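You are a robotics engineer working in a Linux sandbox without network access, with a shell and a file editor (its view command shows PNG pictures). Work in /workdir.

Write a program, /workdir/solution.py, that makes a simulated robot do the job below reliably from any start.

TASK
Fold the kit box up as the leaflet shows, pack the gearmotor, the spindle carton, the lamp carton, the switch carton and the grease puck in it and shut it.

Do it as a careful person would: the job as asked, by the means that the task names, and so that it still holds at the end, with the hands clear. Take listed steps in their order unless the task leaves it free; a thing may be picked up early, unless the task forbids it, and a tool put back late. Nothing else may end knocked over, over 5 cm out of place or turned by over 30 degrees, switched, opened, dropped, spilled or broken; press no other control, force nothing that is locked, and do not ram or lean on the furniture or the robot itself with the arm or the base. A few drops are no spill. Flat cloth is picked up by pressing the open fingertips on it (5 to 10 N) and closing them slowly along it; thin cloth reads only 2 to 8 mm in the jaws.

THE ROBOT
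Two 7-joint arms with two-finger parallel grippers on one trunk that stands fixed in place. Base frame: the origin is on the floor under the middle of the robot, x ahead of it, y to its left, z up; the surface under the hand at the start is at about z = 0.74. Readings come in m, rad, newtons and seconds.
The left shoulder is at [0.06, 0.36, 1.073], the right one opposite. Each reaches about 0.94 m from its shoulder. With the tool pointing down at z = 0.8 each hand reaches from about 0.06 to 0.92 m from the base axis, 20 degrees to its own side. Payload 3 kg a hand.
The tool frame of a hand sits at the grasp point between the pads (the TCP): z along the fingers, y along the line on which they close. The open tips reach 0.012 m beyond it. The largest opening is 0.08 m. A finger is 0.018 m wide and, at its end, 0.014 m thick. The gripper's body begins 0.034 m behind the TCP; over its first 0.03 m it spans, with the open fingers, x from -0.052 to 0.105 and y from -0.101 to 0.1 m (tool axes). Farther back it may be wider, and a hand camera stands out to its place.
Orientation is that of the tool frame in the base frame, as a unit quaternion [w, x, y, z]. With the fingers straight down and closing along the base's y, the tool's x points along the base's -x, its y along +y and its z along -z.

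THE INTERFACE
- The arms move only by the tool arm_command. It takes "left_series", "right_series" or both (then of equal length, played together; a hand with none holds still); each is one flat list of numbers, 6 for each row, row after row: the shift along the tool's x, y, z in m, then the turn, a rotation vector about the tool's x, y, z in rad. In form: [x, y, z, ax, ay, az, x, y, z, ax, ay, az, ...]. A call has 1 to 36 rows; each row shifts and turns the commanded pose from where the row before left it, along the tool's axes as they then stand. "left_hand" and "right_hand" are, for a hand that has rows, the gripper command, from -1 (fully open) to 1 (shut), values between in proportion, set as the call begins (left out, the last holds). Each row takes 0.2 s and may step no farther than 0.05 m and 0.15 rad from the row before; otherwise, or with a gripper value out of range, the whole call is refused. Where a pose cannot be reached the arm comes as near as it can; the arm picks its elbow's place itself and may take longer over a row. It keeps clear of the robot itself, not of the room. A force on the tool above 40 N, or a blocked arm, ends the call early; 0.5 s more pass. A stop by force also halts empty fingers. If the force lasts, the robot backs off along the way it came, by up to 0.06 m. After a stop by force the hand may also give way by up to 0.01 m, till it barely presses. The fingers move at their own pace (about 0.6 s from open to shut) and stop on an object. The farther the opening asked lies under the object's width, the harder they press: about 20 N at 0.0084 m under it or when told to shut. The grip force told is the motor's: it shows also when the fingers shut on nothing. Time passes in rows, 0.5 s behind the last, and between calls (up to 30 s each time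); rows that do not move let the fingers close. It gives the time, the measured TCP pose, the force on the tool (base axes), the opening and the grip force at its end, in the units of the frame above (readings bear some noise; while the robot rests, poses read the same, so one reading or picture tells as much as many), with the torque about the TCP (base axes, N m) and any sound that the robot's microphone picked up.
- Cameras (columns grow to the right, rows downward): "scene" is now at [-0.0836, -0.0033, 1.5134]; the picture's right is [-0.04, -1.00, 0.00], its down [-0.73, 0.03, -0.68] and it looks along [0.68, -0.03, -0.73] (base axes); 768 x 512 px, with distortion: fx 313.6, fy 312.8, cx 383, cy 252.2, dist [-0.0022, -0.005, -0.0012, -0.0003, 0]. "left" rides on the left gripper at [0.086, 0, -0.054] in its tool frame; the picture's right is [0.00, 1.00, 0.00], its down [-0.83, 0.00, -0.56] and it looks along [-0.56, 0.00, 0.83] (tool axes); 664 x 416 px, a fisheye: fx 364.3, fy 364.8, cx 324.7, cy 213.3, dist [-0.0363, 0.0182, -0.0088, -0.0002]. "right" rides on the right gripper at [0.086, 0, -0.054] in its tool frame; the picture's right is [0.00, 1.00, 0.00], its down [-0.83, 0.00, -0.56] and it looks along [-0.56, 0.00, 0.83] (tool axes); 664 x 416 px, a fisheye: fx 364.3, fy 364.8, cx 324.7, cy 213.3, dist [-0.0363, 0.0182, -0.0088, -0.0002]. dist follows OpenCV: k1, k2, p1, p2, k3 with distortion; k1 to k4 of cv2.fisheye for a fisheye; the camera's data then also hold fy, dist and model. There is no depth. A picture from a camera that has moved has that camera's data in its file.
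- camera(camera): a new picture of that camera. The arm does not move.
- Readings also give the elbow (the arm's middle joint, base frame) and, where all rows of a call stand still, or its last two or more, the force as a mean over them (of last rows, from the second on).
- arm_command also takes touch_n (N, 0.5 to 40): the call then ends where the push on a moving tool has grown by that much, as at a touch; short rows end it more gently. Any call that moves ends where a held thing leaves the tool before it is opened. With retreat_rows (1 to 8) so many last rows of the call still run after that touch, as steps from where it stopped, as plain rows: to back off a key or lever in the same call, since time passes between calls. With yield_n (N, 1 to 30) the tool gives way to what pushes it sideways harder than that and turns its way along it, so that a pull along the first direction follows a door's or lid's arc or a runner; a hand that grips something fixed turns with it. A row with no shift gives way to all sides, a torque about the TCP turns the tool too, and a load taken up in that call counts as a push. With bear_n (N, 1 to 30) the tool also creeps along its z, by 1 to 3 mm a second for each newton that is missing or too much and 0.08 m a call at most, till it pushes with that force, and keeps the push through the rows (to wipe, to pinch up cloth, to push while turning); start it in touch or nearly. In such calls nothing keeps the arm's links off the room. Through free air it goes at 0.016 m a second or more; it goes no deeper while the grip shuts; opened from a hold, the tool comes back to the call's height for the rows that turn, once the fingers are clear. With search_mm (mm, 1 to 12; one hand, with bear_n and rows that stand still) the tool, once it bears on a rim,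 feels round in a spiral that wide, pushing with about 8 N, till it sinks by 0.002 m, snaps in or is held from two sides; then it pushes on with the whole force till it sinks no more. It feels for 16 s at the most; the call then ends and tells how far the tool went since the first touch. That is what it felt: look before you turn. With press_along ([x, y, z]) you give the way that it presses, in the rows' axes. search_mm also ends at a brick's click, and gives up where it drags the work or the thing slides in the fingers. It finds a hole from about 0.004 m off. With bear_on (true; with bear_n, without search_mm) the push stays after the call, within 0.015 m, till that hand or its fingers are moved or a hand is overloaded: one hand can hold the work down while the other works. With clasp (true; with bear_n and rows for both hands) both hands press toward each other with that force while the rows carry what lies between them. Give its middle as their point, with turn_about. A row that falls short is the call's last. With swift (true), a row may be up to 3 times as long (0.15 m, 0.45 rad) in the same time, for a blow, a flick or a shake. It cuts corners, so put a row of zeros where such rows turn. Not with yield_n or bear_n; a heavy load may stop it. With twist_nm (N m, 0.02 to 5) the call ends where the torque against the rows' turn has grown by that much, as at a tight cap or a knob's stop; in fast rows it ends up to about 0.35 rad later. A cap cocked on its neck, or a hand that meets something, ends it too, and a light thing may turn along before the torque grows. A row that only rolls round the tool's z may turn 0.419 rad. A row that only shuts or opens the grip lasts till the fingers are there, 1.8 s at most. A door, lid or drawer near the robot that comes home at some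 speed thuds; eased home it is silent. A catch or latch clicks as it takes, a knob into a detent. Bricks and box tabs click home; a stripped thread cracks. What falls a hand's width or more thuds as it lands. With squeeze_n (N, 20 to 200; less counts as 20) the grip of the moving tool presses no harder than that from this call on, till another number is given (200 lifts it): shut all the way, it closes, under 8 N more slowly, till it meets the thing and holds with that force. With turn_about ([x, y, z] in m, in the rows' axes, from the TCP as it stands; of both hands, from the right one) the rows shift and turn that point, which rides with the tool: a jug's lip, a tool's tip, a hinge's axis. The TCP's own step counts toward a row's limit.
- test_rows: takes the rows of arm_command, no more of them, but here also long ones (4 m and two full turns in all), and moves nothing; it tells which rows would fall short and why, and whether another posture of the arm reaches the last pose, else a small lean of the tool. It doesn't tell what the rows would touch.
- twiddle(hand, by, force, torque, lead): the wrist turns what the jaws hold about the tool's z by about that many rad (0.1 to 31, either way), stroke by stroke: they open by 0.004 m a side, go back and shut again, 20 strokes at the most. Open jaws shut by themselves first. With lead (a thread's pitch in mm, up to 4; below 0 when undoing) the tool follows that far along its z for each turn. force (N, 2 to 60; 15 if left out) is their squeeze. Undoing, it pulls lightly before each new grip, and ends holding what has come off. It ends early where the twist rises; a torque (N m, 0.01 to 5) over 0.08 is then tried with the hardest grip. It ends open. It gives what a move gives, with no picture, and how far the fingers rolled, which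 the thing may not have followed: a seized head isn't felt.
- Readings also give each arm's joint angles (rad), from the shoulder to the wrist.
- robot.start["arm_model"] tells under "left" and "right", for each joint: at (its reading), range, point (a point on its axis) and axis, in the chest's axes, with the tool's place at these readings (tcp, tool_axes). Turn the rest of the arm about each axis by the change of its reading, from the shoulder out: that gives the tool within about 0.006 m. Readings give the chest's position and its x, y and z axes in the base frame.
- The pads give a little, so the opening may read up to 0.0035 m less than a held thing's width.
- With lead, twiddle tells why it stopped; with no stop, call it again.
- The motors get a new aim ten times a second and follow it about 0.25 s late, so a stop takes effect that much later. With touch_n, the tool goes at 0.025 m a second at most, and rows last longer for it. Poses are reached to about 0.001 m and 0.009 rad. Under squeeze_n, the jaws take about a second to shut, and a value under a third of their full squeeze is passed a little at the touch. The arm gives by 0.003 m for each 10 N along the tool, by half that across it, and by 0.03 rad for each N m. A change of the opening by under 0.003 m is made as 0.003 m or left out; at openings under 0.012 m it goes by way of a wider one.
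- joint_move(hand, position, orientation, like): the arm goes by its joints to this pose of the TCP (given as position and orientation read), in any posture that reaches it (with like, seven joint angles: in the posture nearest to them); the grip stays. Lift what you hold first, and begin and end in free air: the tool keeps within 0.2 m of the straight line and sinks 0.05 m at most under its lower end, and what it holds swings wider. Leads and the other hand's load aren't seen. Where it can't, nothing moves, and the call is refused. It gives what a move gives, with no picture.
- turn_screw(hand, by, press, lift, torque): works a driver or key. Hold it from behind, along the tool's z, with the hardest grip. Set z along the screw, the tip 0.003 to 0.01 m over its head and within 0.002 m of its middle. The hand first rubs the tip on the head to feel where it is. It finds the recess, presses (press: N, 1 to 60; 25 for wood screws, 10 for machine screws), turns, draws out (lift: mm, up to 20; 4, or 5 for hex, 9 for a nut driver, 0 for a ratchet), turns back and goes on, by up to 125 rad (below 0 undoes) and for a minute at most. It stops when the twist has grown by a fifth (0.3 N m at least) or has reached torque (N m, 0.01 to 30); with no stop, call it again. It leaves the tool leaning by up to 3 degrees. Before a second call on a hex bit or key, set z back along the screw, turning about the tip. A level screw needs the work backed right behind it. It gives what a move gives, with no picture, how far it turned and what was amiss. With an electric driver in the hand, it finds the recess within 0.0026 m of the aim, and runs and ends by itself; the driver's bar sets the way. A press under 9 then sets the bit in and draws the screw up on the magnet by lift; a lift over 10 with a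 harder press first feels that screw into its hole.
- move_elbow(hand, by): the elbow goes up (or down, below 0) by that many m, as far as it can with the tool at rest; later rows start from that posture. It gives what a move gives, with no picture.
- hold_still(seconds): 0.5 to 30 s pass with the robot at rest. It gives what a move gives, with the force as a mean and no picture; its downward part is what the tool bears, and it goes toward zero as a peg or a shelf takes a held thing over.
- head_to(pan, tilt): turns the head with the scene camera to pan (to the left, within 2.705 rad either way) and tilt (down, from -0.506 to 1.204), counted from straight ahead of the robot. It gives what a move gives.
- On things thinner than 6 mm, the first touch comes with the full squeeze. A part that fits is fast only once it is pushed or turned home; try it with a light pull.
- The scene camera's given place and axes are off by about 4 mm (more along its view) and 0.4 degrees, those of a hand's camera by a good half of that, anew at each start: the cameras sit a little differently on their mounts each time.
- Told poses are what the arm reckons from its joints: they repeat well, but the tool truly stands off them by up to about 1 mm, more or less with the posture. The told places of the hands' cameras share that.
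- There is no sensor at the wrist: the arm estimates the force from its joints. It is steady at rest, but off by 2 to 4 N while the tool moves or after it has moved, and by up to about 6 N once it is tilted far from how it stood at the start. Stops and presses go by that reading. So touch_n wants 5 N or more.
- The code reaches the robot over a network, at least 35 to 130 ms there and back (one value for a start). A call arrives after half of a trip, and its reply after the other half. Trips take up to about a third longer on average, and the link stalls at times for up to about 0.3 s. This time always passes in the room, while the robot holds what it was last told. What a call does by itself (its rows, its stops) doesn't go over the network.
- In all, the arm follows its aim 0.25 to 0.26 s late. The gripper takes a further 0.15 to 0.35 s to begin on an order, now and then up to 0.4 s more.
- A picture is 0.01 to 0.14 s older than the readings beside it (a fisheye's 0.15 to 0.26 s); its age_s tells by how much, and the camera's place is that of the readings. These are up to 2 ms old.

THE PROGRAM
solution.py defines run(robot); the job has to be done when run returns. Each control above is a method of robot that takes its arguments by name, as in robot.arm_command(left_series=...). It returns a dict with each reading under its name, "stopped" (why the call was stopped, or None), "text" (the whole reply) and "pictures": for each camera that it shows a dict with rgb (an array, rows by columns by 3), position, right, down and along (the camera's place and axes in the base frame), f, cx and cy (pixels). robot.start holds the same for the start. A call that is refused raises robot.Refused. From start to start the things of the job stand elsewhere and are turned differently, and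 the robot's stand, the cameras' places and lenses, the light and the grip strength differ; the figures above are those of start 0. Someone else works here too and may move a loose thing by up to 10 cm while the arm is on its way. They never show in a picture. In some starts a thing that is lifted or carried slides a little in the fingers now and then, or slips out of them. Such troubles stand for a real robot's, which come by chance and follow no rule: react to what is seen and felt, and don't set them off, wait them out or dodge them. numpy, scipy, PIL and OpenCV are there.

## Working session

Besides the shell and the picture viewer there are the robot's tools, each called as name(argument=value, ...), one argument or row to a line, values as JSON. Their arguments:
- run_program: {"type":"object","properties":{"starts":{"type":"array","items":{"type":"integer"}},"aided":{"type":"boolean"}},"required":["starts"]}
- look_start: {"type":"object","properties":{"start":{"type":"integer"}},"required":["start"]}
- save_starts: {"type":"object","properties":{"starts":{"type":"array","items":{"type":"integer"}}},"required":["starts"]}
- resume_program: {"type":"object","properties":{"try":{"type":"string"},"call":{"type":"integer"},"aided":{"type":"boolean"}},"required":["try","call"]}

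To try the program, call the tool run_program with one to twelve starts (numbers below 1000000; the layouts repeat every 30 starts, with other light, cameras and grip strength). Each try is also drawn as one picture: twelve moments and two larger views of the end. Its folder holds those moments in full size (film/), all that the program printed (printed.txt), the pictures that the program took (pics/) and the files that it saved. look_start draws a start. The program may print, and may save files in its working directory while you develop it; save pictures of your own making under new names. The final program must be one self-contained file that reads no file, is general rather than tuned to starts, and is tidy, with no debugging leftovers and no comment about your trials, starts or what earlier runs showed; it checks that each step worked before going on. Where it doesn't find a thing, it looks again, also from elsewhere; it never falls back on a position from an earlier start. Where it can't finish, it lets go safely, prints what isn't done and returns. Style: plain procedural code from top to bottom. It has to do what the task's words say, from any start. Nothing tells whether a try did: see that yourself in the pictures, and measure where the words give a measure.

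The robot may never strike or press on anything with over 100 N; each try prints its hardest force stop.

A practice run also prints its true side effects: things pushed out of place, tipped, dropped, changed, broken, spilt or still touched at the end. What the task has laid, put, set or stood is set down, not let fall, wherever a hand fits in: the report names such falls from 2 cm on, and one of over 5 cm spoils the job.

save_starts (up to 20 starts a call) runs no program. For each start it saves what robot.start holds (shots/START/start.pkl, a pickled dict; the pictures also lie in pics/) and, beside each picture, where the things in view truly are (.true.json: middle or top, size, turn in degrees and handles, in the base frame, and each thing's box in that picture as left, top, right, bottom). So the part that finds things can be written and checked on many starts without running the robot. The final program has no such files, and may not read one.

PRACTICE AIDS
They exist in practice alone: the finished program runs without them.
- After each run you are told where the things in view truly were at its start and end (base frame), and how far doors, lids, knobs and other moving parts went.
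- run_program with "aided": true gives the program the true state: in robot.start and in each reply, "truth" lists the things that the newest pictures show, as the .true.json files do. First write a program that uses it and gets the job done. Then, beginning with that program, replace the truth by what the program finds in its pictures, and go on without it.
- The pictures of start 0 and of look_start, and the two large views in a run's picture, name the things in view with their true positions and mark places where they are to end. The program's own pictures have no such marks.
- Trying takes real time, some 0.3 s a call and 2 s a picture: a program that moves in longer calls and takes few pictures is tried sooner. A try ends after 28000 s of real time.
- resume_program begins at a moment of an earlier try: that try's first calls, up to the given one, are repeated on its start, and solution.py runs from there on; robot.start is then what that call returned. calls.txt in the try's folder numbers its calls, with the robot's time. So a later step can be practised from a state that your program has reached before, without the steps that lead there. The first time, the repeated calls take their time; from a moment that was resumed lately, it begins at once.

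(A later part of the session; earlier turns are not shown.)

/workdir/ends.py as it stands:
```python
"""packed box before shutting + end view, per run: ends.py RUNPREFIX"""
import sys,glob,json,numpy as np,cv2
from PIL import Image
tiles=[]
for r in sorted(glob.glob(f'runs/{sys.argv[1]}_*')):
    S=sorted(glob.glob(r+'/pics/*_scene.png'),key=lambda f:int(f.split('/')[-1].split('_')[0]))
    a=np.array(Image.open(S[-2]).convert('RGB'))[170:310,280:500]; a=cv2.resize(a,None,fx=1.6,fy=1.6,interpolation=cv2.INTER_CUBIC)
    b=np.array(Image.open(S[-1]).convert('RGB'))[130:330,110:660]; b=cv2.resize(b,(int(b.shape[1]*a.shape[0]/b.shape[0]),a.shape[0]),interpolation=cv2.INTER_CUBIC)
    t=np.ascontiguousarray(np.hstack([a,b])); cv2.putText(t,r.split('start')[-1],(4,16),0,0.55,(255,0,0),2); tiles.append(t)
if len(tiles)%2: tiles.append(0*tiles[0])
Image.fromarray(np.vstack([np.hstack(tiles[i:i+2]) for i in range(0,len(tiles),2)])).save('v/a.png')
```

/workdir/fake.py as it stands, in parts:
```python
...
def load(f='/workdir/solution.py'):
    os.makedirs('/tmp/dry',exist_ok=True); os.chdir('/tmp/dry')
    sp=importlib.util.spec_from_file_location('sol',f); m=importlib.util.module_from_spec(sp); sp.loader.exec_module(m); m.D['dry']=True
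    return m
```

View /workdir/v/a.png

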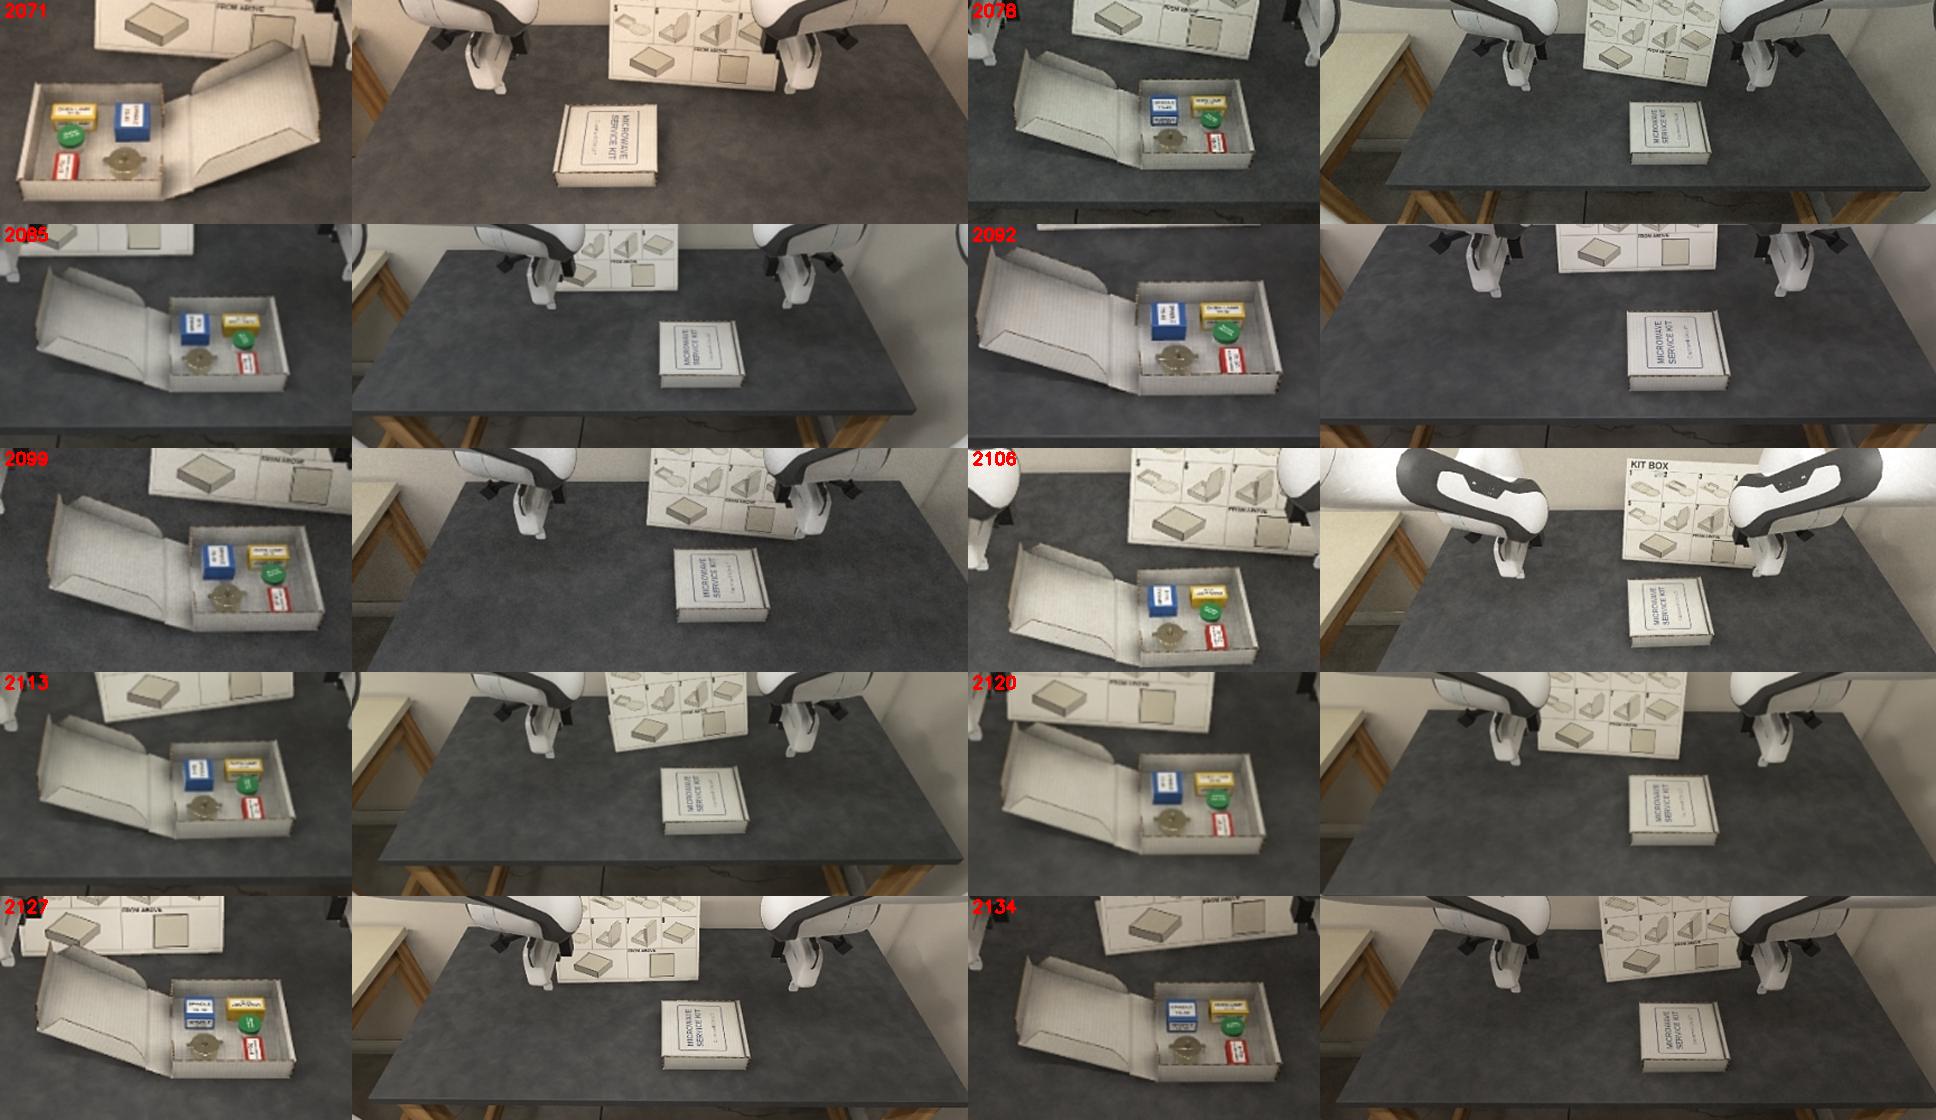

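run_program(
  starts=[2141,2148,2155,2162,2169,2176,2183,2190,2197,2204],
)

```text
start 2141: the program ran to its end; ended at 803 s after 391 calls; force stops 3, the hardest at 42 N; side effects: none; picture: runs/080_start2141/film.png
truly, at the start (base frame, m): kit box middle [0.689, -0.069, 0.741], turned 19.0 degrees; gearmotor middle [0.546, 0.35, 0.756], turned -126.0 degrees; kit box inside top [0.689, -0.067, 0.743], turned 19.0 degrees; spindle carton middle [0.535, -0.38, 0.757], turned 107.0 degrees; lamp carton middle [0.792, -0.429, 0.756], turned 109.0 degrees; switch carton middle [0.71, -0.348, 0.751], turned 22.0 degrees; grease puck middle [0.746, 0.404, 0.755], turned 60.0 degrees; kit box left front ear middle [0.617, -0.229, 0.741], turned to -0.0 degrees (shut 90.0, open 0.0); kit box left side middle [0.575, -0.108, 0.741], turned to 0.0 degrees (shut 90.0, open 0.0); kit box left lid wing middle [0.503, 0.13, 0.741], turned to 0.0 degrees (shut 90.0, open 0.0); kit box lid middle [0.608, 0.164, 0.741], turned to 0.0 degrees (shut 90.0, open 0.0); kit box lid flap middle [0.57, 0.273, 0.741], turned to 0.0 degrees (shut 90.0, open 0.0); kit box left back ear middle [0.534, 0.01, 0.741], turned to 0.0 degrees (shut 90.0, open 0.0); kit box front wall middle [0.73, -0.188, 0.741], turned to -0.0 degrees (shut 90.0, open 0.0); kit box wall top middle [0.739, -0.214, 0.741], turned to 0.0 degrees (shut 90.0, open 0.0); kit box inner wall middle [0.748, -0.239, 0.741], turned to 0.0 degrees (shut 90.0, open 0.0)
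truly, at the end (base frame, m): kit box wall top middle [0.594, -0.207, 0.79], turned to 90.1 degrees (shut 90.0, open 0.0); kit box front wall middle [0.594, -0.211, 0.766], turned to 89.4 degrees (shut 90.0, open 0.0); kit box inner wall middle [0.594, -0.204, 0.766], turned to 89.1 degrees (shut 90.0, open 0.0); kit box lid flap middle [0.594, -0.199, 0.767], turned to 86.2 degrees (shut 90.0, open 0.0)
truly, parts that move: kit box left front ear turns from 90 (shut) to 0 (open) degrees: -0 at the start, -27.9 to 172 on the way, 89.6 at the end; kit box left side turns from 90 (shut) to 0 (open) degrees: 0 at the start, 0 to 146.7 on the way, 89.8 at the end; kit box left lid wing turns from 90 (shut) to 0 (open) degrees: 0 at the start, 0 to 171.2 on the way, 95.4 at the end; kit box lid turns from 90 (shut) to 0 (open) degrees: 0 at the start, 0 to 93.5 on the way, 93.5 at the end; kit box lid flap turns from 90 (shut) to 0 (open) degrees: 0 at the start, 0 to 124.5 on the way, 86.2 at the end; kit box left back ear turns from 90 (shut) to 0 (open) degrees: 0 at the start, -27.9 to 172 on the way, 89.4 at the end; kit box front wall turns from 90 (shut) to 0 (open) degrees: -0 at the start, -0.2 to 90 on the way, 89.4 at the end; kit box wall top turns from 90 (shut) to 0 (open) degrees: 0 at the start, -0.1 to 94.9 on the way, 90.1 at the end
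The box is folded, packed and shut.

start 2148: the program ran to its end; ended at 870 s after 407 calls; force stops 3, the hardest at 43 N; side effects: none; picture: runs/080_start2148/film.png
truly, at the start (base frame, m): kit box middle [0.641, -0.073, 0.741], turned 12.0 degrees; gearmotor middle [0.655, 0.422, 0.756], turned -25.0 degrees; kit box inside top [0.641, -0.072, 0.743], turned 12.0 degrees; spindle carton middle [0.581, -0.417, 0.757], turned -36.0 degrees; lamp carton middle [0.936, -0.29, 0.756], turned -91.0 degrees; switch carton middle [0.839, -0.357, 0.751], turned 134.0 degrees; grease puck middle [0.8, 0.424, 0.755], turned 74.0 degrees; kit box left lid wing middle [0.482, 0.148, 0.741], turned to 0.0 degrees (shut 90.0, open 0.0); kit box lid middle [0.591, 0.168, 0.741], turned to 0.0 degrees (shut 90.0, open 0.0); kit box left back ear middle [0.498, 0.025, 0.741], turned to 0.0 degrees (shut 90.0, open 0.0); kit box back wall middle [0.616, 0.05, 0.741], turned to -0.0 degrees (shut 90.0, open 0.0); kit box lid flap middle [0.568, 0.281, 0.741], turned to 0.0 degrees (shut 90.0, open 0.0); kit box right lid wing middle [0.699, 0.194, 0.741], turned to 0.0 degrees (shut 90.0, open 0.0); kit box right back ear middle [0.734, 0.074, 0.741], turned to 0.0 degrees (shut 90.0, open 0.0); kit box left side middle [0.523, -0.098, 0.741], turned to 0.0 degrees (shut 90.0, open 0.0); kit box left front ear middle [0.549, -0.223, 0.741], turned to -0.0 degrees (shut 90.0, open 0.0)
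truly, at the end (base frame, m): kit box middle [0.589, -0.111, 0.741], turned 0.0 degrees; kit box wall top middle [0.59, -0.21, 0.79], turned to 90.2 degrees (shut 90.0, open 0.0); kit box front wall middle [0.59, -0.213, 0.766], turned to 89.4 degrees (shut 90.0, open 0.0); kit box inner wall middle [0.59, -0.206, 0.766], turned to 89.0 degrees (shut 90.0, open 0.0); kit box lid flap middle [0.59, -0.202, 0.768], turned to 86.5 degrees (shut 90.0, open 0.0); kit box left side middle [0.492, -0.112, 0.766], turned to 89.5 degrees (shut 90.0, open 0.0); kit box left lid wing middle [0.499, -0.108, 0.77], turned to 96.1 degrees (shut 90.0, open 0.0)
truly, parts that move: kit box left lid wing turns from 90 (shut) to 0 (open) degrees: 0 at the start, 0 to 171.8 on the way, 96.1 at the end; kit box lid turns from 90 (shut) to 0 (open) degrees: 0 at the start, -1.2 to 93.2 on the way, 93.2 at the end; kit box left back ear turns from 90 (shut) to 0 (open) degrees: 0 at the start, -27.2 to 172 on the way, 89.4 at the end; kit box back wall turns from 90 (shut) to 0 (open) degrees: -0 at the start, -0.2 to 90.5 on the way, 87.5 at the end; kit box lid flap turns from 90 (shut) to 0 (open) degrees: 0 at the start, 0 to 122.1 on the way, 86.5 at the end; kit box right lid wing turns from 90 (shut) to 0 (open) degrees: 0 at the start, 0 to 172 on the way, 96.9 at the end; kit box right back ear turns from 90 (shut) to 0 (open) degrees: 0 at the start, -36.6 to 167.5 on the way, 89.4 at the end; kit box left side turns from 90 (shut) to 0 (open) degrees: 0 at the start, -1 to 146 on the way, 89.5 at the end
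The box is folded, packed and shut.

start 2155: the program ran to its end; ended at 827 s after 408 calls; force stops 2, the hardest at 40 N; side effects: none; picture: runs/080_start2155/film.png
truly, at the start (base frame, m): kit box middle [0.693, 0.054, 0.741], turned 180.0 degrees; gearmotor middle [0.468, 0.292, 0.756], turned -91.0 degrees; kit box inside top [0.693, 0.052, 0.743], turned 180.0 degrees; spindle carton middle [0.449, -0.322, 0.757], turned 46.0 degrees; lamp carton middle [0.559, -0.359, 0.756], turned 97.0 degrees; switch carton middle [0.454, -0.501, 0.751], turned -120.0 degrees; grease puck middle [0.551, 0.337, 0.755], turned -110.0 degrees; kit box inner wall middle [0.693, 0.234, 0.741], turned to 0.0 degrees (shut 90.0, open 0.0); kit box wall top middle [0.693, 0.207, 0.741], turned to -0.0 degrees (shut 90.0, open 0.0); kit box front wall middle [0.693, 0.18, 0.741], turned to -0.0 degrees (shut 90.0, open 0.0); kit box right front ear middle [0.572, 0.181, 0.741], turned to -0.0 degrees (shut 90.0, open 0.0); kit box right lid wing middle [0.582, -0.196, 0.741], turned to 0.0 degrees (shut 90.0, open 0.0); kit box left front ear middle [0.813, 0.181, 0.741], turned to -0.0 degrees (shut 90.0, open 0.0); kit box right side middle [0.572, 0.054, 0.741], turned to 0.0 degrees (shut 90.0, open 0.0); kit box right back ear middle [0.572, -0.071, 0.741], turned to 0.0 degrees (shut 90.0, open 0.0); kit box lid middle [0.692, -0.193, 0.741], turned to 0.0 degrees (shut 90.0, open 0.0)
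truly, at the end (base frame, m): kit box wall top middle [0.561, 0.208, 0.79], turned to 89.9 degrees (shut 90.0, open 0.0); kit box front wall middle [0.561, 0.212, 0.766], turned to 89.4 degrees (shut 90.0, open 0.0); kit box inner wall middle [0.561, 0.204, 0.766], turned to 89.3 degrees (shut 90.0, open 0.0); kit box lid flap middle [0.561, 0.2, 0.766], turned to 86.1 degrees (shut 90.0, open 0.0); kit box right side middle [0.465, 0.109, 0.766], turned to 89.7 degrees (shut 90.0, open 0.0)
truly, parts that move: kit box inner wall turns from 90 (shut) to 0 (open) degrees: 0 at the start, 0 to 110.2 on the way, 89.3 at the end; kit box wall top turns from 90 (shut) to 0 (open) degrees: -0 at the start, -0.1 to 94.3 on the way, 89.9 at the end; kit box front wall turns from 90 (shut) to 0 (open) degrees: -0 at the start, -0 to 90 on the way, 89.4 at the end; kit box right front ear turns from 90 (shut) to 0 (open) degrees: -0 at the start, -27 to 171.4 on the way, 89.6 at the end; kit box right lid wing turns from 90 (shut) to 0 (open) degrees: 0 at the start, 0 to 170.1 on the way, 95.2 at the end; kit box left front ear turns from 90 (shut) to 0 (open) degrees: -0 at the start, -33.3 to 167.5 on the way, 89.6 at the end; kit box right side turns from 90 (shut) to 0 (open) degrees: 0 at the start, 0 to 145.9 on the way, 89.7 at the end; kit box right back ear turns from 90 (shut) to 0 (open) degrees: 0 at the start, -26.9 to 172 on the way, 89.4 at the end
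The box is folded, packed and shut.

start 2162: the program ran to its end; ended at 850 s after 422 calls; force stops 2, the hardest at 44 N; side effects: none; picture: runs/080_start2162/film.png
truly, at the start (base frame, m): kit box middle [0.596, 0.163, 0.741], turned 165.0 degrees; gearmotor middle [0.781, 0.442, 0.756], turned 65.0 degrees; kit box inside top [0.595, 0.161, 0.743], turned 165.0 degrees; spindle carton middle [0.659, -0.345, 0.757], turned 154.0 degrees; lamp carton middle [0.752, -0.276, 0.756], turned 41.0 degrees; switch carton middle [0.527, -0.392, 0.751], turned -168.0 degrees; grease puck middle [0.619, 0.452, 0.755], turned 121.0 degrees; kit box lid flap middle [0.5, -0.186, 0.741], turned to 0.0 degrees (shut 90.0, open 0.0); kit box lid middle [0.531, -0.075, 0.741], turned to 0.0 degrees (shut 90.0, open 0.0); kit box right lid wing middle [0.423, -0.048, 0.741], turned to 0.0 degrees (shut 90.0, open 0.0); kit box left lid wing middle [0.637, -0.107, 0.741], turned to 0.0 degrees (shut 90.0, open 0.0); kit box right front ear middle [0.513, 0.318, 0.741], turned to -0.0 degrees (shut 90.0, open 0.0); kit box wall top middle [0.636, 0.311, 0.741], turned to -0.0 degrees (shut 90.0, open 0.0); kit box front wall middle [0.629, 0.284, 0.741], turned to -0.0 degrees (shut 90.0, open 0.0); kit box inner wall middle [0.643, 0.337, 0.741], turned to 0.0 degrees (shut 90.0, open 0.0); kit box right side middle [0.479, 0.195, 0.741], turned to 0.0 degrees (shut 90.0, open 0.0)
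truly, at the end (base frame, m): kit box wall top middle [0.568, 0.211, 0.79], turned to 90.3 degrees (shut 90.0, open 0.0); kit box front wall middle [0.568, 0.214, 0.766], turned to 89.4 degrees (shut 90.0, open 0.0); kit box inner wall middle [0.568, 0.207, 0.766], turned to 88.9 degrees (shut 90.0, open 0.0); kit box lid flap middle [0.568, 0.203, 0.767], turned to 87.1 degrees (shut 90.0, open 0.0); kit box right side middle [0.47, 0.112, 0.766], turned to 89.5 degrees (shut 90.0, open 0.0); kit box right lid wing middle [0.476, 0.109, 0.769], turned to 92.4 degrees (shut 90.0, open 0.0)
truly, parts that move: kit box lid flap turns from 90 (shut) to 0 (open) degrees: 0 at the start, 0 to 123.8 on the way, 87.1 at the end; kit box lid turns from 90 (shut) to 0 (open) degrees: 0 at the start, -2 to 92.7 on the way, 92.7 at the end; kit box right lid wing turns from 90 (shut) to 0 (open) degrees: 0 at the start, 0 to 167.4 on the way, 92.4 at the end; kit box left lid wing turns from 90 (shut) to 0 (open) degrees: 0 at the start, 0 to 172 on the way, 97 at the end; kit box right front ear turns from 90 (shut) to 0 (open) degrees: -0 at the start, -22.4 to 172 on the way, 89.6 at the end; kit box wall top turns from 90 (shut) to 0 (open) degrees: -0 at the start, -0.1 to 97.4 on the way, 90.3 at the end; kit box front wall turns from 90 (shut) to 0 (open) degrees: -0 at the start, -0 to 90.5 on the way, 89.4 at the end; kit box inner wall turns from 90 (shut) to 0 (open) degrees: 0 at the start, 0 to 108.9 on the way, 88.9 at the end
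The box is folded, packed and shut.

start 2169: the program ran to its end; ended at 798 s after 399 calls; force stops 3, the hardest at 42 N; side effects: none; picture: runs/080_start2169/film.png
truly, at the start (base frame, m): kit box middle [0.631, 0.027, 0.741], turned -13.0 degrees; gearmotor middle [0.516, 0.28, 0.756], turned 52.0 degrees; kit box inside top [0.632, 0.028, 0.743], turned -13.0 degrees; spindle carton middle [0.48, -0.311, 0.757], turned -129.0 degrees; lamp carton middle [0.814, -0.309, 0.756], turned -85.0 degrees; switch carton middle [0.587, -0.251, 0.751], turned -97.0 degrees; grease puck middle [0.475, 0.424, 0.755], turned 33.0 degrees; kit box inner wall middle [0.591, -0.149, 0.741], turned to 0.0 degrees (shut 90.0, open 0.0); kit box wall top middle [0.597, -0.123, 0.741], turned to -0.0 degrees (shut 90.0, open 0.0); kit box front wall middle [0.603, -0.096, 0.741], turned to -0.0 degrees (shut 90.0, open 0.0); kit box lid middle [0.686, 0.267, 0.741], turned to 0.0 degrees (shut 90.0, open 0.0); kit box left lid wing middle [0.579, 0.295, 0.741], turned to 0.0 degrees (shut 90.0, open 0.0); kit box right front ear middle [0.72, -0.125, 0.741], turned to -0.0 degrees (shut 90.0, open 0.0); kit box back wall middle [0.659, 0.149, 0.741], turned to -0.0 degrees (shut 90.0, open 0.0); kit box left back ear middle [0.542, 0.176, 0.741], turned to 0.0 degrees (shut 90.0, open 0.0); kit box lid flap middle [0.712, 0.38, 0.741], turned to 0.0 degrees (shut 90.0, open 0.0)
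truly, at the end (base frame, m): kit box wall top middle [0.602, -0.211, 0.79], turned to 90.2 degrees (shut 90.0, open 0.0); kit box front wall middle [0.602, -0.214, 0.766], turned to 89.4 degrees (shut 90.0, open 0.0); kit box inner wall middle [0.602, -0.207, 0.766], turned to 89.0 degrees (shut 90.0, open 0.0); kit box left side middle [0.503, -0.114, 0.766], turned to 89.7 degrees (shut 90.0, open 0.0)
truly, parts that move: kit box inner wall turns from 90 (shut) to 0 (open) degrees: 0 at the start, 0 to 109.7 on the way, 89 at the end; kit box wall top turns from 90 (shut) to 0 (open) degrees: -0 at the start, -0.1 to 97.3 on the way, 90.2 at the end; kit box front wall turns from 90 (shut) to 0 (open) degrees: -0 at the start, -0 to 90.3 on the way, 89.4 at the end; kit box lid turns from 90 (shut) to 0 (open) degrees: 0 at the start, 0 to 93.8 on the way, 93.8 at the end; kit box left lid wing turns from 90 (shut) to 0 (open) degrees: 0 at the start, 0 to 168.8 on the way, 94.2 at the end; kit box right front ear turns from 90 (shut) to 0 (open) degrees: -0 at the start, -29.4 to 163.9 on the way, 89.6 at the end; kit box back wall turns from 90 (shut) to 0 (open) degrees: -0 at the start, -0.4 to 90.5 on the way, 87.5 at the end; kit box left back ear turns from 90 (shut) to 0 (open) degrees: 0 at the start, -24.2 to 172 on the way, 89.4 at the end
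The box is folded, packed and shut.

start 2176: the program ran to its end; ended at 771 s after 381 calls; force stops 2, the hardest at 44 N; side effects: none; picture: runs/080_start2176/film.png
truly, at the start (base frame, m): kit box middle [0.472, -0.198, 0.741], turned 13.0 degrees; gearmotor middle [0.663, 0.149, 0.756], turned 42.0 degrees; kit box inside top [0.471, -0.196, 0.743], turned 13.0 degrees; spindle carton middle [0.419, -0.515, 0.757], turned 141.0 degrees; lamp carton middle [0.357, -0.423, 0.756], turned 109.0 degrees; switch carton middle [0.6, -0.58, 0.751], turned 94.0 degrees; grease puck middle [0.652, 0.33, 0.755], turned -65.0 degrees; kit box inner wall middle [0.513, -0.373, 0.741], turned to 0.0 degrees (shut 90.0, open 0.0); kit box wall top middle [0.507, -0.347, 0.741], turned to -0.0 degrees (shut 90.0, open 0.0); kit box front wall middle [0.501, -0.321, 0.741], turned to -0.0 degrees (shut 90.0, open 0.0); kit box left front ear middle [0.384, -0.35, 0.741], turned to -0.0 degrees (shut 90.0, open 0.0); leaflet middle [0.787, -0.164, 0.873], turned -72.0 degrees; kit box right front ear middle [0.618, -0.294, 0.741], turned to -0.0 degrees (shut 90.0, open 0.0); kit box right back ear middle [0.56, -0.049, 0.741], turned to 0.0 degrees (shut 90.0, open 0.0); kit box left side middle [0.354, -0.226, 0.741], turned to 0.0 degrees (shut 90.0, open 0.0); kit box right lid wing middle [0.522, 0.07, 0.741], turned to 0.0 degrees (shut 90.0, open 0.0)
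truly, at the end (base frame, m): kit box wall top middle [0.448, -0.211, 0.79], turned to 90.4 degrees (shut 90.0, open 0.0); kit box front wall middle [0.448, -0.214, 0.766], turned to 89.4 degrees (shut 90.0, open 0.0); kit box inner wall middle [0.448, -0.207, 0.766], turned to 88.8 degrees (shut 90.0, open 0.0); kit box lid flap middle [0.448, -0.202, 0.767], turned to 86.3 degrees (shut 90.0, open 0.0); kit box lid middle [0.445, -0.105, 0.788], turned to 93.4 degrees (shut 90.0, open 0.0)
truly, parts that move: kit box inner wall turns from 90 (shut) to 0 (open) degrees: 0 at the start, 0 to 109.3 on the way, 88.8 at the end; kit box wall top turns from 90 (shut) to 0 (open) degrees: -0 at the start, -0 to 97.2 on the way, 90.4 at the end; kit box front wall turns from 90 (shut) to 0 (open) degrees: -0 at the start, -0 to 90.4 on the way, 89.4 at the end; kit box left front ear turns from 90 (shut) to 0 (open) degrees: -0 at the start, -27.8 to 171.6 on the way, 89.6 at the end; kit box right front ear turns from 90 (shut) to 0 (open) degrees: -0 at the start, -45.8 to 166.9 on the way, 89.6 at the end; kit box right back ear turns from 90 (shut) to 0 (open) degrees: 0 at the start, -45.8 to 169.7 on the way, 89.5 at the end; kit box left side turns from 90 (shut) to 0 (open) degrees: 0 at the start, -0.9 to 146.3 on the way, 89.3 at the end; kit box right lid wing turns from 90 (shut) to 0 (open) degrees: 0 at the start, 0 to 172 on the way, 96.8 at the end
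The box is folded, packed and shut.

start 2183: the program ran to its end; ended at 864 s after 445 calls; force stops 2, the hardest at 40 N; side effects: none; picture: runs/080_start2183/film.png
truly, at the start (base frame, m): kit box middle [0.6, -0.057, 0.741], turned -9.0 degrees; gearmotor middle [0.423, 0.182, 0.756], turned 96.0 degrees; kit box inside top [0.6, -0.055, 0.743], turned -9.0 degrees; spindle carton middle [0.478, -0.347, 0.757], turned 82.0 degrees; lamp carton middle [0.595, -0.347, 0.756], turned 78.0 degrees; switch carton middle [0.559, -0.427, 0.751], turned -10.0 degrees; grease puck middle [0.724, 0.372, 0.755], turned -168.0 degrees; kit box inner wall middle [0.571, -0.234, 0.741], turned to 0.0 degrees (shut 90.0, open 0.0); kit box wall top middle [0.575, -0.208, 0.741], turned to 0.0 degrees (shut 90.0, open 0.0); kit box front wall middle [0.58, -0.181, 0.741], turned to -0.0 degrees (shut 90.0, open 0.0); kit box right front ear middle [0.698, -0.202, 0.741], turned to -0.0 degrees (shut 90.0, open 0.0); kit box left back ear middle [0.502, 0.087, 0.741], turned to 0.0 degrees (shut 90.0, open 0.0); kit box back wall middle [0.621, 0.067, 0.741], turned to -0.0 degrees (shut 90.0, open 0.0); kit box left lid wing middle [0.532, 0.208, 0.741], turned to 0.0 degrees (shut 90.0, open 0.0); kit box lid middle [0.64, 0.186, 0.741], turned to 0.0 degrees (shut 90.0, open 0.0); kit box left front ear middle [0.46, -0.163, 0.741], turned to -0.0 degrees (shut 90.0, open 0.0)
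truly, at the end (base frame, m): kit box middle [0.562, -0.112, 0.741], turned -1.0 degrees; kit box wall top middle [0.561, -0.211, 0.79], turned to 89.9 degrees (shut 90.0, open 0.0); kit box front wall middle [0.561, -0.214, 0.766], turned to 89.4 degrees (shut 90.0, open 0.0); kit box inner wall middle [0.561, -0.207, 0.766], turned to 89.2 degrees (shut 90.0, open 0.0); kit box lid flap middle [0.561, -0.202, 0.766], turned to 86.2 degrees (shut 90.0, open 0.0); kit box left side middle [0.465, -0.111, 0.766], turned to 89.7 degrees (shut 90.0, open 0.0); kit box left lid wing middle [0.471, -0.107, 0.769], turned to 93.2 degrees (shut 90.0, open 0.0)
truly, parts that move: kit box inner wall turns from 90 (shut) to 0 (open) degrees: 0 at the start, 0 to 108.2 on the way, 89.2 at the end; kit box wall top turns from 90 (shut) to 0 (open) degrees: 0 at the start, -0.1 to 97.6 on the way, 89.9 at the end; kit box front wall turns from 90 (shut) to 0 (open) degrees: -0 at the start, -0 to 90.6 on the way, 89.4 at the end; kit box right front ear turns from 90 (shut) to 0 (open) degrees: -0 at the start, -35.7 to 169.6 on the way, 89.6 at the end; kit box left back ear turns from 90 (shut) to 0 (open) degrees: 0 at the start, -27.9 to 171.2 on the way, 89.4 at the end; kit box back wall turns from 90 (shut) to 0 (open) degrees: -0 at the start, -0.1 to 90.6 on the way, 87.5 at the end; kit box left lid wing turns from 90 (shut) to 0 (open) degrees: 0 at the start, 0 to 169.2 on the way, 93.2 at the end; kit box lid turns from 90 (shut) to 0 (open) degrees: 0 at the start, -3.5 to 93.5 on the way, 93.5 at the end
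The box is folded, packed and shut.

start 2190: the program ran to its end; ended at 865 s after 422 calls; force stops 2, the hardest at 42 N; side effects: none; picture: runs/080_start2190/film.png
truly, at the start (base frame, m): kit box middle [0.569, -0.083, 0.741], turned -26.0 degrees; gearmotor middle [0.513, 0.371, 0.756], turned 122.0 degrees; kit box inside top [0.57, -0.082, 0.743], turned -26.0 degrees; spindle carton middle [0.825, -0.374, 0.757], turned -79.0 degrees; lamp carton middle [0.492, -0.538, 0.756], turned -132.0 degrees; switch carton middle [0.437, -0.423, 0.751], turned -100.0 degrees; grease puck middle [0.609, 0.35, 0.755], turned -113.0 degrees; kit box left back ear middle [0.517, 0.082, 0.741], turned to 0.0 degrees (shut 90.0, open 0.0); kit box left side middle [0.461, -0.03, 0.741], turned to 0.0 degrees (shut 90.0, open 0.0); kit box inner wall middle [0.489, -0.245, 0.741], turned to 0.0 degrees (shut 90.0, open 0.0); kit box back wall middle [0.625, 0.029, 0.741], turned to -0.0 degrees (shut 90.0, open 0.0); kit box wall top middle [0.501, -0.221, 0.741], turned to -0.0 degrees (shut 90.0, open 0.0); kit box left lid wing middle [0.58, 0.189, 0.741], turned to 0.0 degrees (shut 90.0, open 0.0); kit box front wall middle [0.513, -0.196, 0.741], turned to -0.0 degrees (shut 90.0, open 0.0); kit box left front ear middle [0.405, -0.144, 0.741], turned to -0.0 degrees (shut 90.0, open 0.0); kit box lid middle [0.678, 0.137, 0.741], turned to 0.0 degrees (shut 90.0, open 0.0)
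truly, at the end (base frame, m): kit box middle [0.55, -0.112, 0.741], turned 0.0 degrees; kit box wall top middle [0.55, -0.21, 0.79], turned to 89.9 degrees (shut 90.0, open 0.0); kit box front wall middle [0.55, -0.213, 0.766], turned to 89.4 degrees (shut 90.0, open 0.0); kit box inner wall middle [0.55, -0.206, 0.766], turned to 89.2 degrees (shut 90.0, open 0.0); kit box left side middle [0.454, -0.111, 0.766], turned to 89.8 degrees (shut 90.0, open 0.0); kit box lid middle [0.55, -0.105, 0.788], turned to 93.6 degrees (shut 90.0, open 0.0); kit box left lid wing middle [0.46, -0.107, 0.769], turned to 95.3 degrees (shut 90.0, open 0.0)
truly, parts that move: kit box left back ear turns from 90 (shut) to 0 (open) degrees: 0 at the start, -24.2 to 172 on the way, 89.4 at the end; kit box left side turns from 90 (shut) to 0 (open) degrees: 0 at the start, 0 to 145 on the way, 89.8 at the end; kit box inner wall turns from 90 (shut) to 0 (open) degrees: 0 at the start, 0 to 109.3 on the way, 89.2 at the end; kit box back wall turns from 90 (shut) to 0 (open) degrees: -0 at the start, -0.5 to 90.5 on the way, 87.5 at the end; kit box wall top turns from 90 (shut) to 0 (open) degrees: -0 at the start, -0.1 to 97.1 on the way, 89.9 at the end; kit box left lid wing turns from 90 (shut) to 0 (open) degrees: 0 at the start, 0 to 169.5 on the way, 95.3 at the end; kit box front wall turns from 90 (shut) to 0 (open) degrees: -0 at the start, -0 to 90 on the way, 89.4 at the end; kit box left front ear turns from 90 (shut) to 0 (open) degrees: -0 at the start, -24.3 to 172 on the way, 89.6 at the end
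The box is folded, packed and shut.

start 2197: the program ran to its end; ended at 814 s after 414 calls; force stops 4, the hardest at 43 N; side effects: none; picture: runs/080_start2197/film.png
truly, at the start (base frame, m): kit box middle [0.646, -0.087, 0.742], turned 23.0 degrees; gearmotor middle [0.751, 0.361, 0.756], turned -119.0 degrees; kit box inside top [0.645, -0.085, 0.743], turned 23.0 degrees; spindle carton middle [0.477, -0.292, 0.757], turned 12.0 degrees; lamp carton middle [0.55, -0.409, 0.756], turned -39.0 degrees; switch carton middle [0.73, -0.361, 0.751], turned -109.0 degrees; grease puck middle [0.629, 0.487, 0.755], turned -175.0 degrees; kit box right lid wing middle [0.649, 0.186, 0.741], turned to 0.0 degrees (shut 90.0, open 0.0); kit box left front ear middle [0.585, -0.251, 0.741], turned to 0.0 degrees (shut 90.0, open 0.0); kit box lid middle [0.549, 0.14, 0.741], turned to 0.0 degrees (shut 90.0, open 0.0); kit box right back ear middle [0.707, 0.076, 0.742], turned to 0.0 degrees (shut 90.0, open 0.0); kit box back wall middle [0.596, 0.029, 0.742], turned to -0.0 degrees (shut 90.0, open 0.0); kit box lid flap middle [0.503, 0.246, 0.741], turned to 0.0 degrees (shut 90.0, open 0.0); kit box inner wall middle [0.716, -0.252, 0.741], turned to 0.0 degrees (shut 90.0, open 0.0); kit box wall top middle [0.706, -0.228, 0.741], turned to 0.0 degrees (shut 90.0, open 0.0); kit box front wall middle [0.695, -0.203, 0.741], turned to 0.0 degrees (shut 90.0, open 0.0)
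truly, at the end (base frame, m): kit box middle [0.565, -0.114, 0.741], turned 0.0 degrees; kit box wall top middle [0.566, -0.212, 0.79], turned to 89.9 degrees (shut 90.0, open 0.0); kit box front wall middle [0.566, -0.216, 0.766], turned to 89.4 degrees (shut 90.0, open 0.0); kit box inner wall middle [0.566, -0.208, 0.766], turned to 89.3 degrees (shut 90.0, open 0.0); kit box lid flap middle [0.566, -0.204, 0.765], turned to 85.9 degrees (shut 90.0, open 0.0); kit box left side middle [0.469, -0.114, 0.766], turned to 89.7 degrees (shut 90.0, open 0.0); kit box left lid wing middle [0.475, -0.11, 0.768], turned to 94.7 degrees (shut 90.0, open 0.0)
truly, parts that move: kit box right lid wing turns from 90 (shut) to 0 (open) degrees: 0 at the start, 0 to 172 on the way, 96.6 at the end; kit box left front ear turns from 90 (shut) to 0 (open) degrees: 0 at the start, -23.5 to 170 on the way, 89.6 at the end; kit box lid turns from 90 (shut) to 0 (open) degrees: 0 at the start, -1.8 to 93.8 on the way, 93.8 at the end; kit box right back ear turns from 90 (shut) to 0 (open) degrees: 0 at the start, -44.3 to 170 on the way, 89.5 at the end; kit box back wall turns from 90 (shut) to 0 (open) degrees: -0 at the start, -0.2 to 90.6 on the way, 87.5 at the end; kit box lid flap turns from 90 (shut) to 0 (open) degrees: 0 at the start, 0 to 123.2 on the way, 85.9 at the end; kit box inner wall turns from 90 (shut) to 0 (open) degrees: 0 at the start, 0 to 109.5 on the way, 89.3 at the end; kit box wall top turns from 90 (shut) to 0 (open) degrees: 0 at the start, -0.1 to 97.3 on the way, 89.9 at the end
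The box is folded, packed and shut.

start 2204: the program ran to its end; ended at 794 s after 389 calls; force stops 4, the hardest at 43 N; side effects: none; picture: runs/080_start2204/film.png
truly, at the start (base frame, m): kit box middle [0.645, -0.025, 0.741], turned 52.0 degrees; gearmotor middle [0.484, 0.382, 0.756], turned -39.0 degrees; kit box inside top [0.644, -0.024, 0.743], turned 52.0 degrees; spindle carton middle [0.532, -0.357, 0.757], turned 135.0 degrees; lamp carton middle [0.578, -0.263, 0.756], turned 164.0 degrees; switch carton middle [0.686, -0.427, 0.751], turned -173.0 degrees; grease puck middle [0.578, 0.374, 0.755], turned -36.0 degrees; kit box right back ear middle [0.622, 0.147, 0.741], turned to 0.0 degrees (shut 90.0, open 0.0); kit box right lid wing middle [0.519, 0.217, 0.741], turned to 0.0 degrees (shut 90.0, open 0.0); kit box right side middle [0.72, 0.07, 0.741], turned to -0.0 degrees (shut 90.0, open 0.0); kit box back wall middle [0.547, 0.053, 0.741], turned to -0.0 degrees (shut 90.0, open 0.0); kit box lid middle [0.452, 0.128, 0.741], turned to -0.0 degrees (shut 90.0, open 0.0); kit box left side middle [0.571, -0.119, 0.741], turned to 0.0 degrees (shut 90.0, open 0.0); kit box left front ear middle [0.671, -0.198, 0.741], turned to 0.0 degrees (shut 90.0, open 0.0); kit box left back ear middle [0.473, -0.042, 0.741], turned to 0.0 degrees (shut 90.0, open 0.0); kit box right front ear middle [0.82, -0.01, 0.741], turned to -0.0 degrees (shut 90.0, open 0.0)
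truly, at the end (base frame, m): kit box wall top middle [0.597, -0.21, 0.79], turned to 90.1 degrees (shut 90.0, open 0.0); kit box front wall middle [0.597, -0.213, 0.766], turned to 89.4 degrees (shut 90.0, open 0.0); kit box inner wall middle [0.597, -0.206, 0.766], turned to 89.0 degrees (shut 90.0, open 0.0)
truly, parts that move: kit box right back ear turns from 90 (shut) to 0 (open) degrees: 0 at the start, -31.5 to 168.1 on the way, 89.9 at the end; kit box right lid wing turns from 90 (shut) to 0 (open) degrees: 0 at the start, 0 to 172 on the way, 97.3 at the end; kit box right side turns from 90 (shut) to 0 (open) degrees: -0 at the start, -0 to 147.7 on the way, 89.4 at the end; kit box back wall turns from 90 (shut) to 0 (open) degrees: -0 at the start, -0.2 to 90.5 on the way, 87.8 at the end; kit box lid turns from 90 (shut) to 0 (open) degrees: -0 at the start, -0 to 93.4 on the way, 93.4 at the end; kit box left side turns from 90 (shut) to 0 (open) degrees: 0 at the start, 0 to 145.9 on the way, 89.8 at the end; kit box left front ear turns from 90 (shut) to 0 (open) degrees: 0 at the start, -26.7 to 172 on the way, 89.6 at the end; kit box left back ear turns from 90 (shut) to 0 (open) degrees: 0 at the start, -26.6 to 172 on the way, 89.4 at the end
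The box is folded, packed and shut.
```

```bash
cd /workdir; python3 ends.py 080; md5sum solution.py; grep -n -E "open\(|pickle|truth|import " solution.py
```

```text
0d678351f1296c326a6f04d55b744a52  solution.py
12:import re
13:from itertools import product
15:import cv2
16:import numpy as np
17:from scipy.optimize import least_squares
18:from scipy.spatial.transform import Rotation
```

View /workdir/v/a.png

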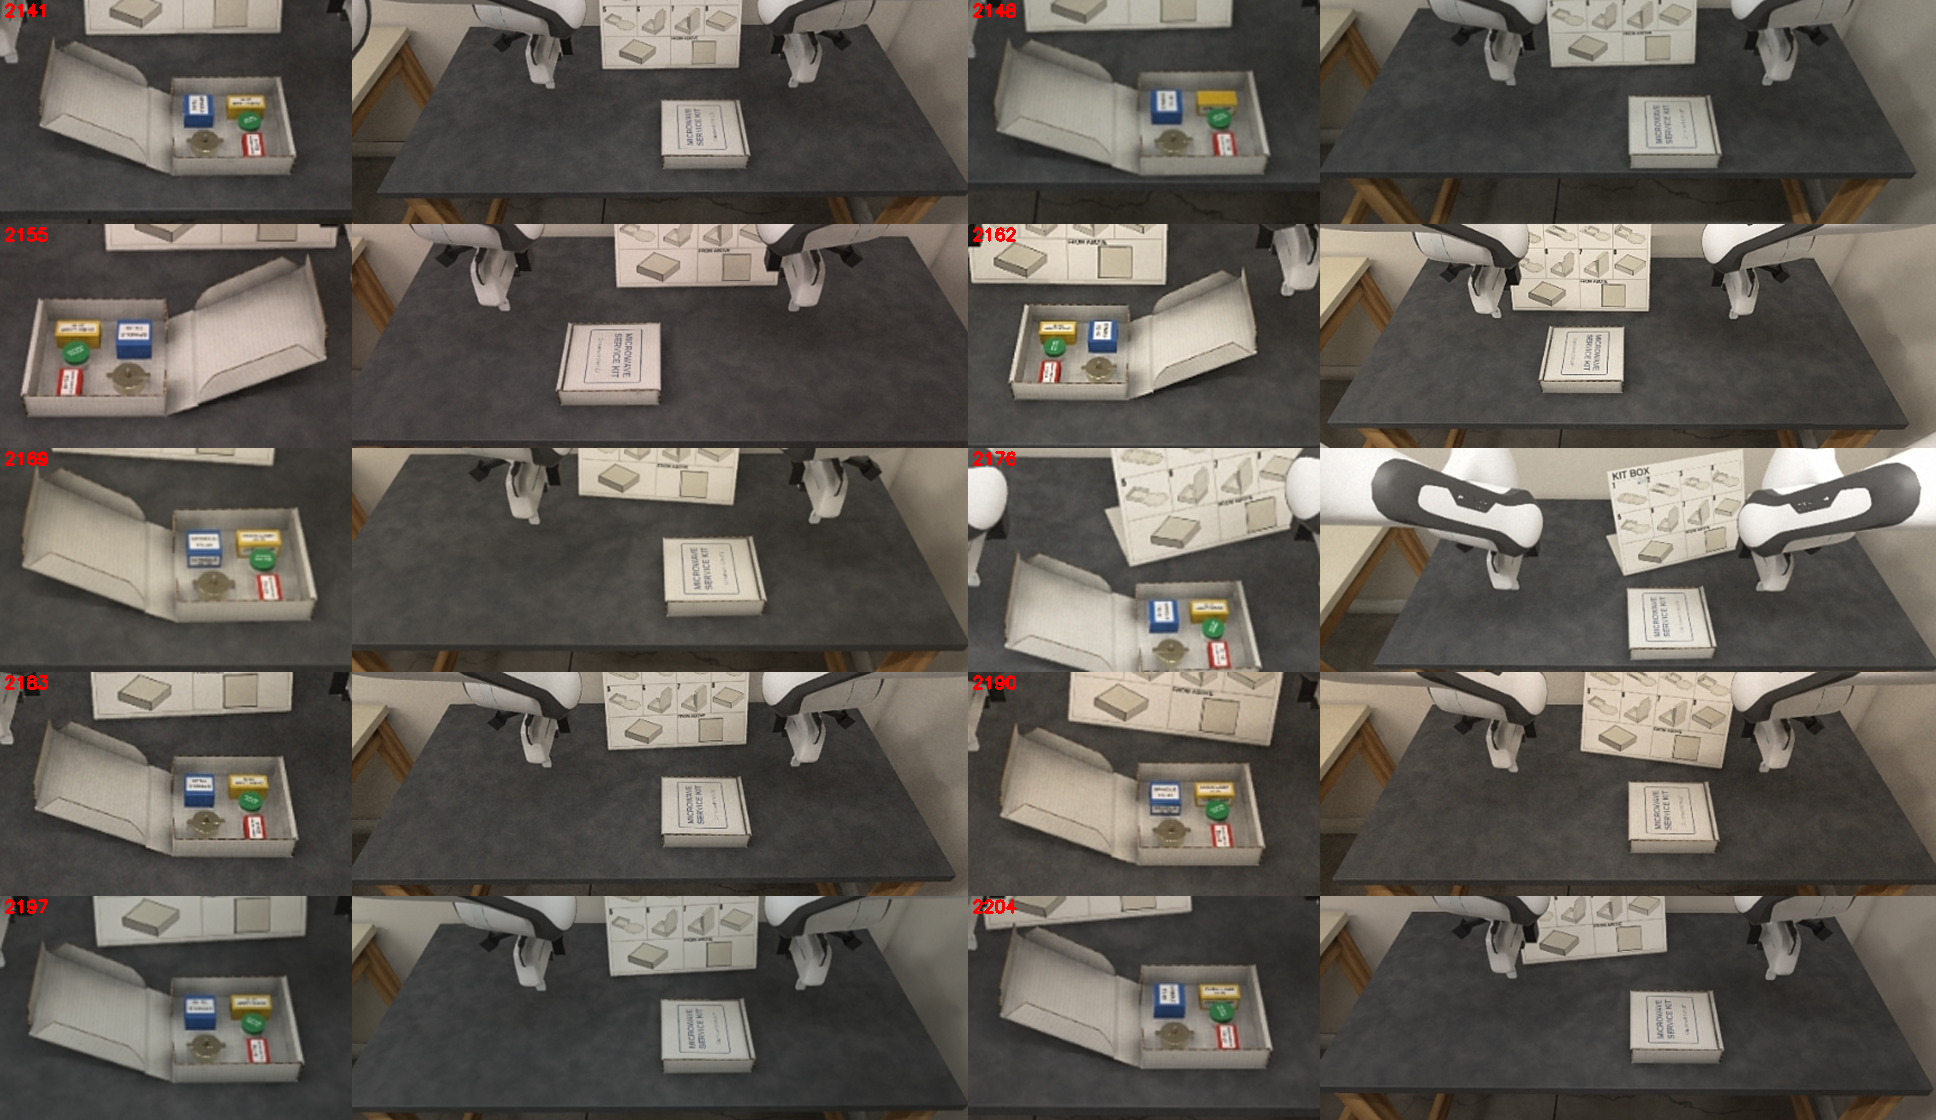

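```bash
cd /workdir && python3 - <<'EOF'
import glob,json,numpy as np,cv2
from PIL import Image
F=sorted(glob.glob('runs/080_start2148/pics/*.png'),key=lambda f:int(f.split('/')[-1].split('_')[0]))
out=[]
for f in F:
    j=json.load(open(f[:-4]+'.json'))
    if 'right' in f.split('/')[-1] and j['position'][2]<1.0: out.append((f,np.round(j['position'],2)))
for o in out: print(o[0].split('/')[-1],o[1],end='; ')
EOF
```

```text
011_right.png [ 0.52 -0.48  0.89]; 015_right.png [ 0.53 -0.49  0.82]; 023_right.png [ 0.63 -0.49  0.89]; 288_right.png [ 0.63 -0.49  0.89]; 291_right.png [ 0.63 -0.49  0.82]; 296_right.png [ 0.61 -0.37  0.89]; 301_right.png [ 0.59 -0.4   0.89]; 304_right.png [ 0.59 -0.4   0.82]; 311_right.png [ 0.63 -0.14  0.9 ]; 356_right.png [ 0.74 -0.28  0.87]; 365_right.png [ 0.64 -0.42  0.85]; 367_right.png [ 0.75 -0.49  0.89]; 370_right.png [ 0.75 -0.49  0.82]; 378_right.png [ 0.64 -0.23  0.89]; 387_right.png [ 0.89 -0.42  0.89]; 390_right.png [ 0.89 -0.42  0.81]; 397_right.png [ 0.45 -0.15  0.89]; 
```

```bash
cd /workdir && python3 - <<'EOF'
import glob,numpy as np,cv2
from PIL import Image
P='runs/080_start2148/pics/'
S=sorted(glob.glob(P+'*_scene.png'),key=lambda f:int(f.split('/')[-1].split('_')[0])); S=[f for f in S if 300<int(f.split('/')[-1][:3])<386]
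print([f.split('/')[-1] for f in S])
T=[cv2.resize(np.array(Image.open(f).convert('RGB'))[150:270,380:572],(498,312),interpolation=cv2.INTER_CUBIC) for f in S[-3:]]
T+=[cv2.resize(np.array(Image.open(P+n+'_right.png').convert('RGB')),(498,312)) for n in('356','365','367')]
for t,n in zip(T,[f.split('/')[-1] for f in S[-3:]]+['356','365','367']): cv2.putText(t,n,(4,16),0,0.55,(255,0,0),2)
Image.fromarray(np.vstack([np.hstack(T[:3]),np.hstack(T[3:])])).save('v/a.png')
EOF
```

```text
['314_scene.png', '324_scene.png', '330_scene.png', '336_scene.png', '342_scene.png', '348_scene.png', '354_scene.png', '382_scene.png']
```

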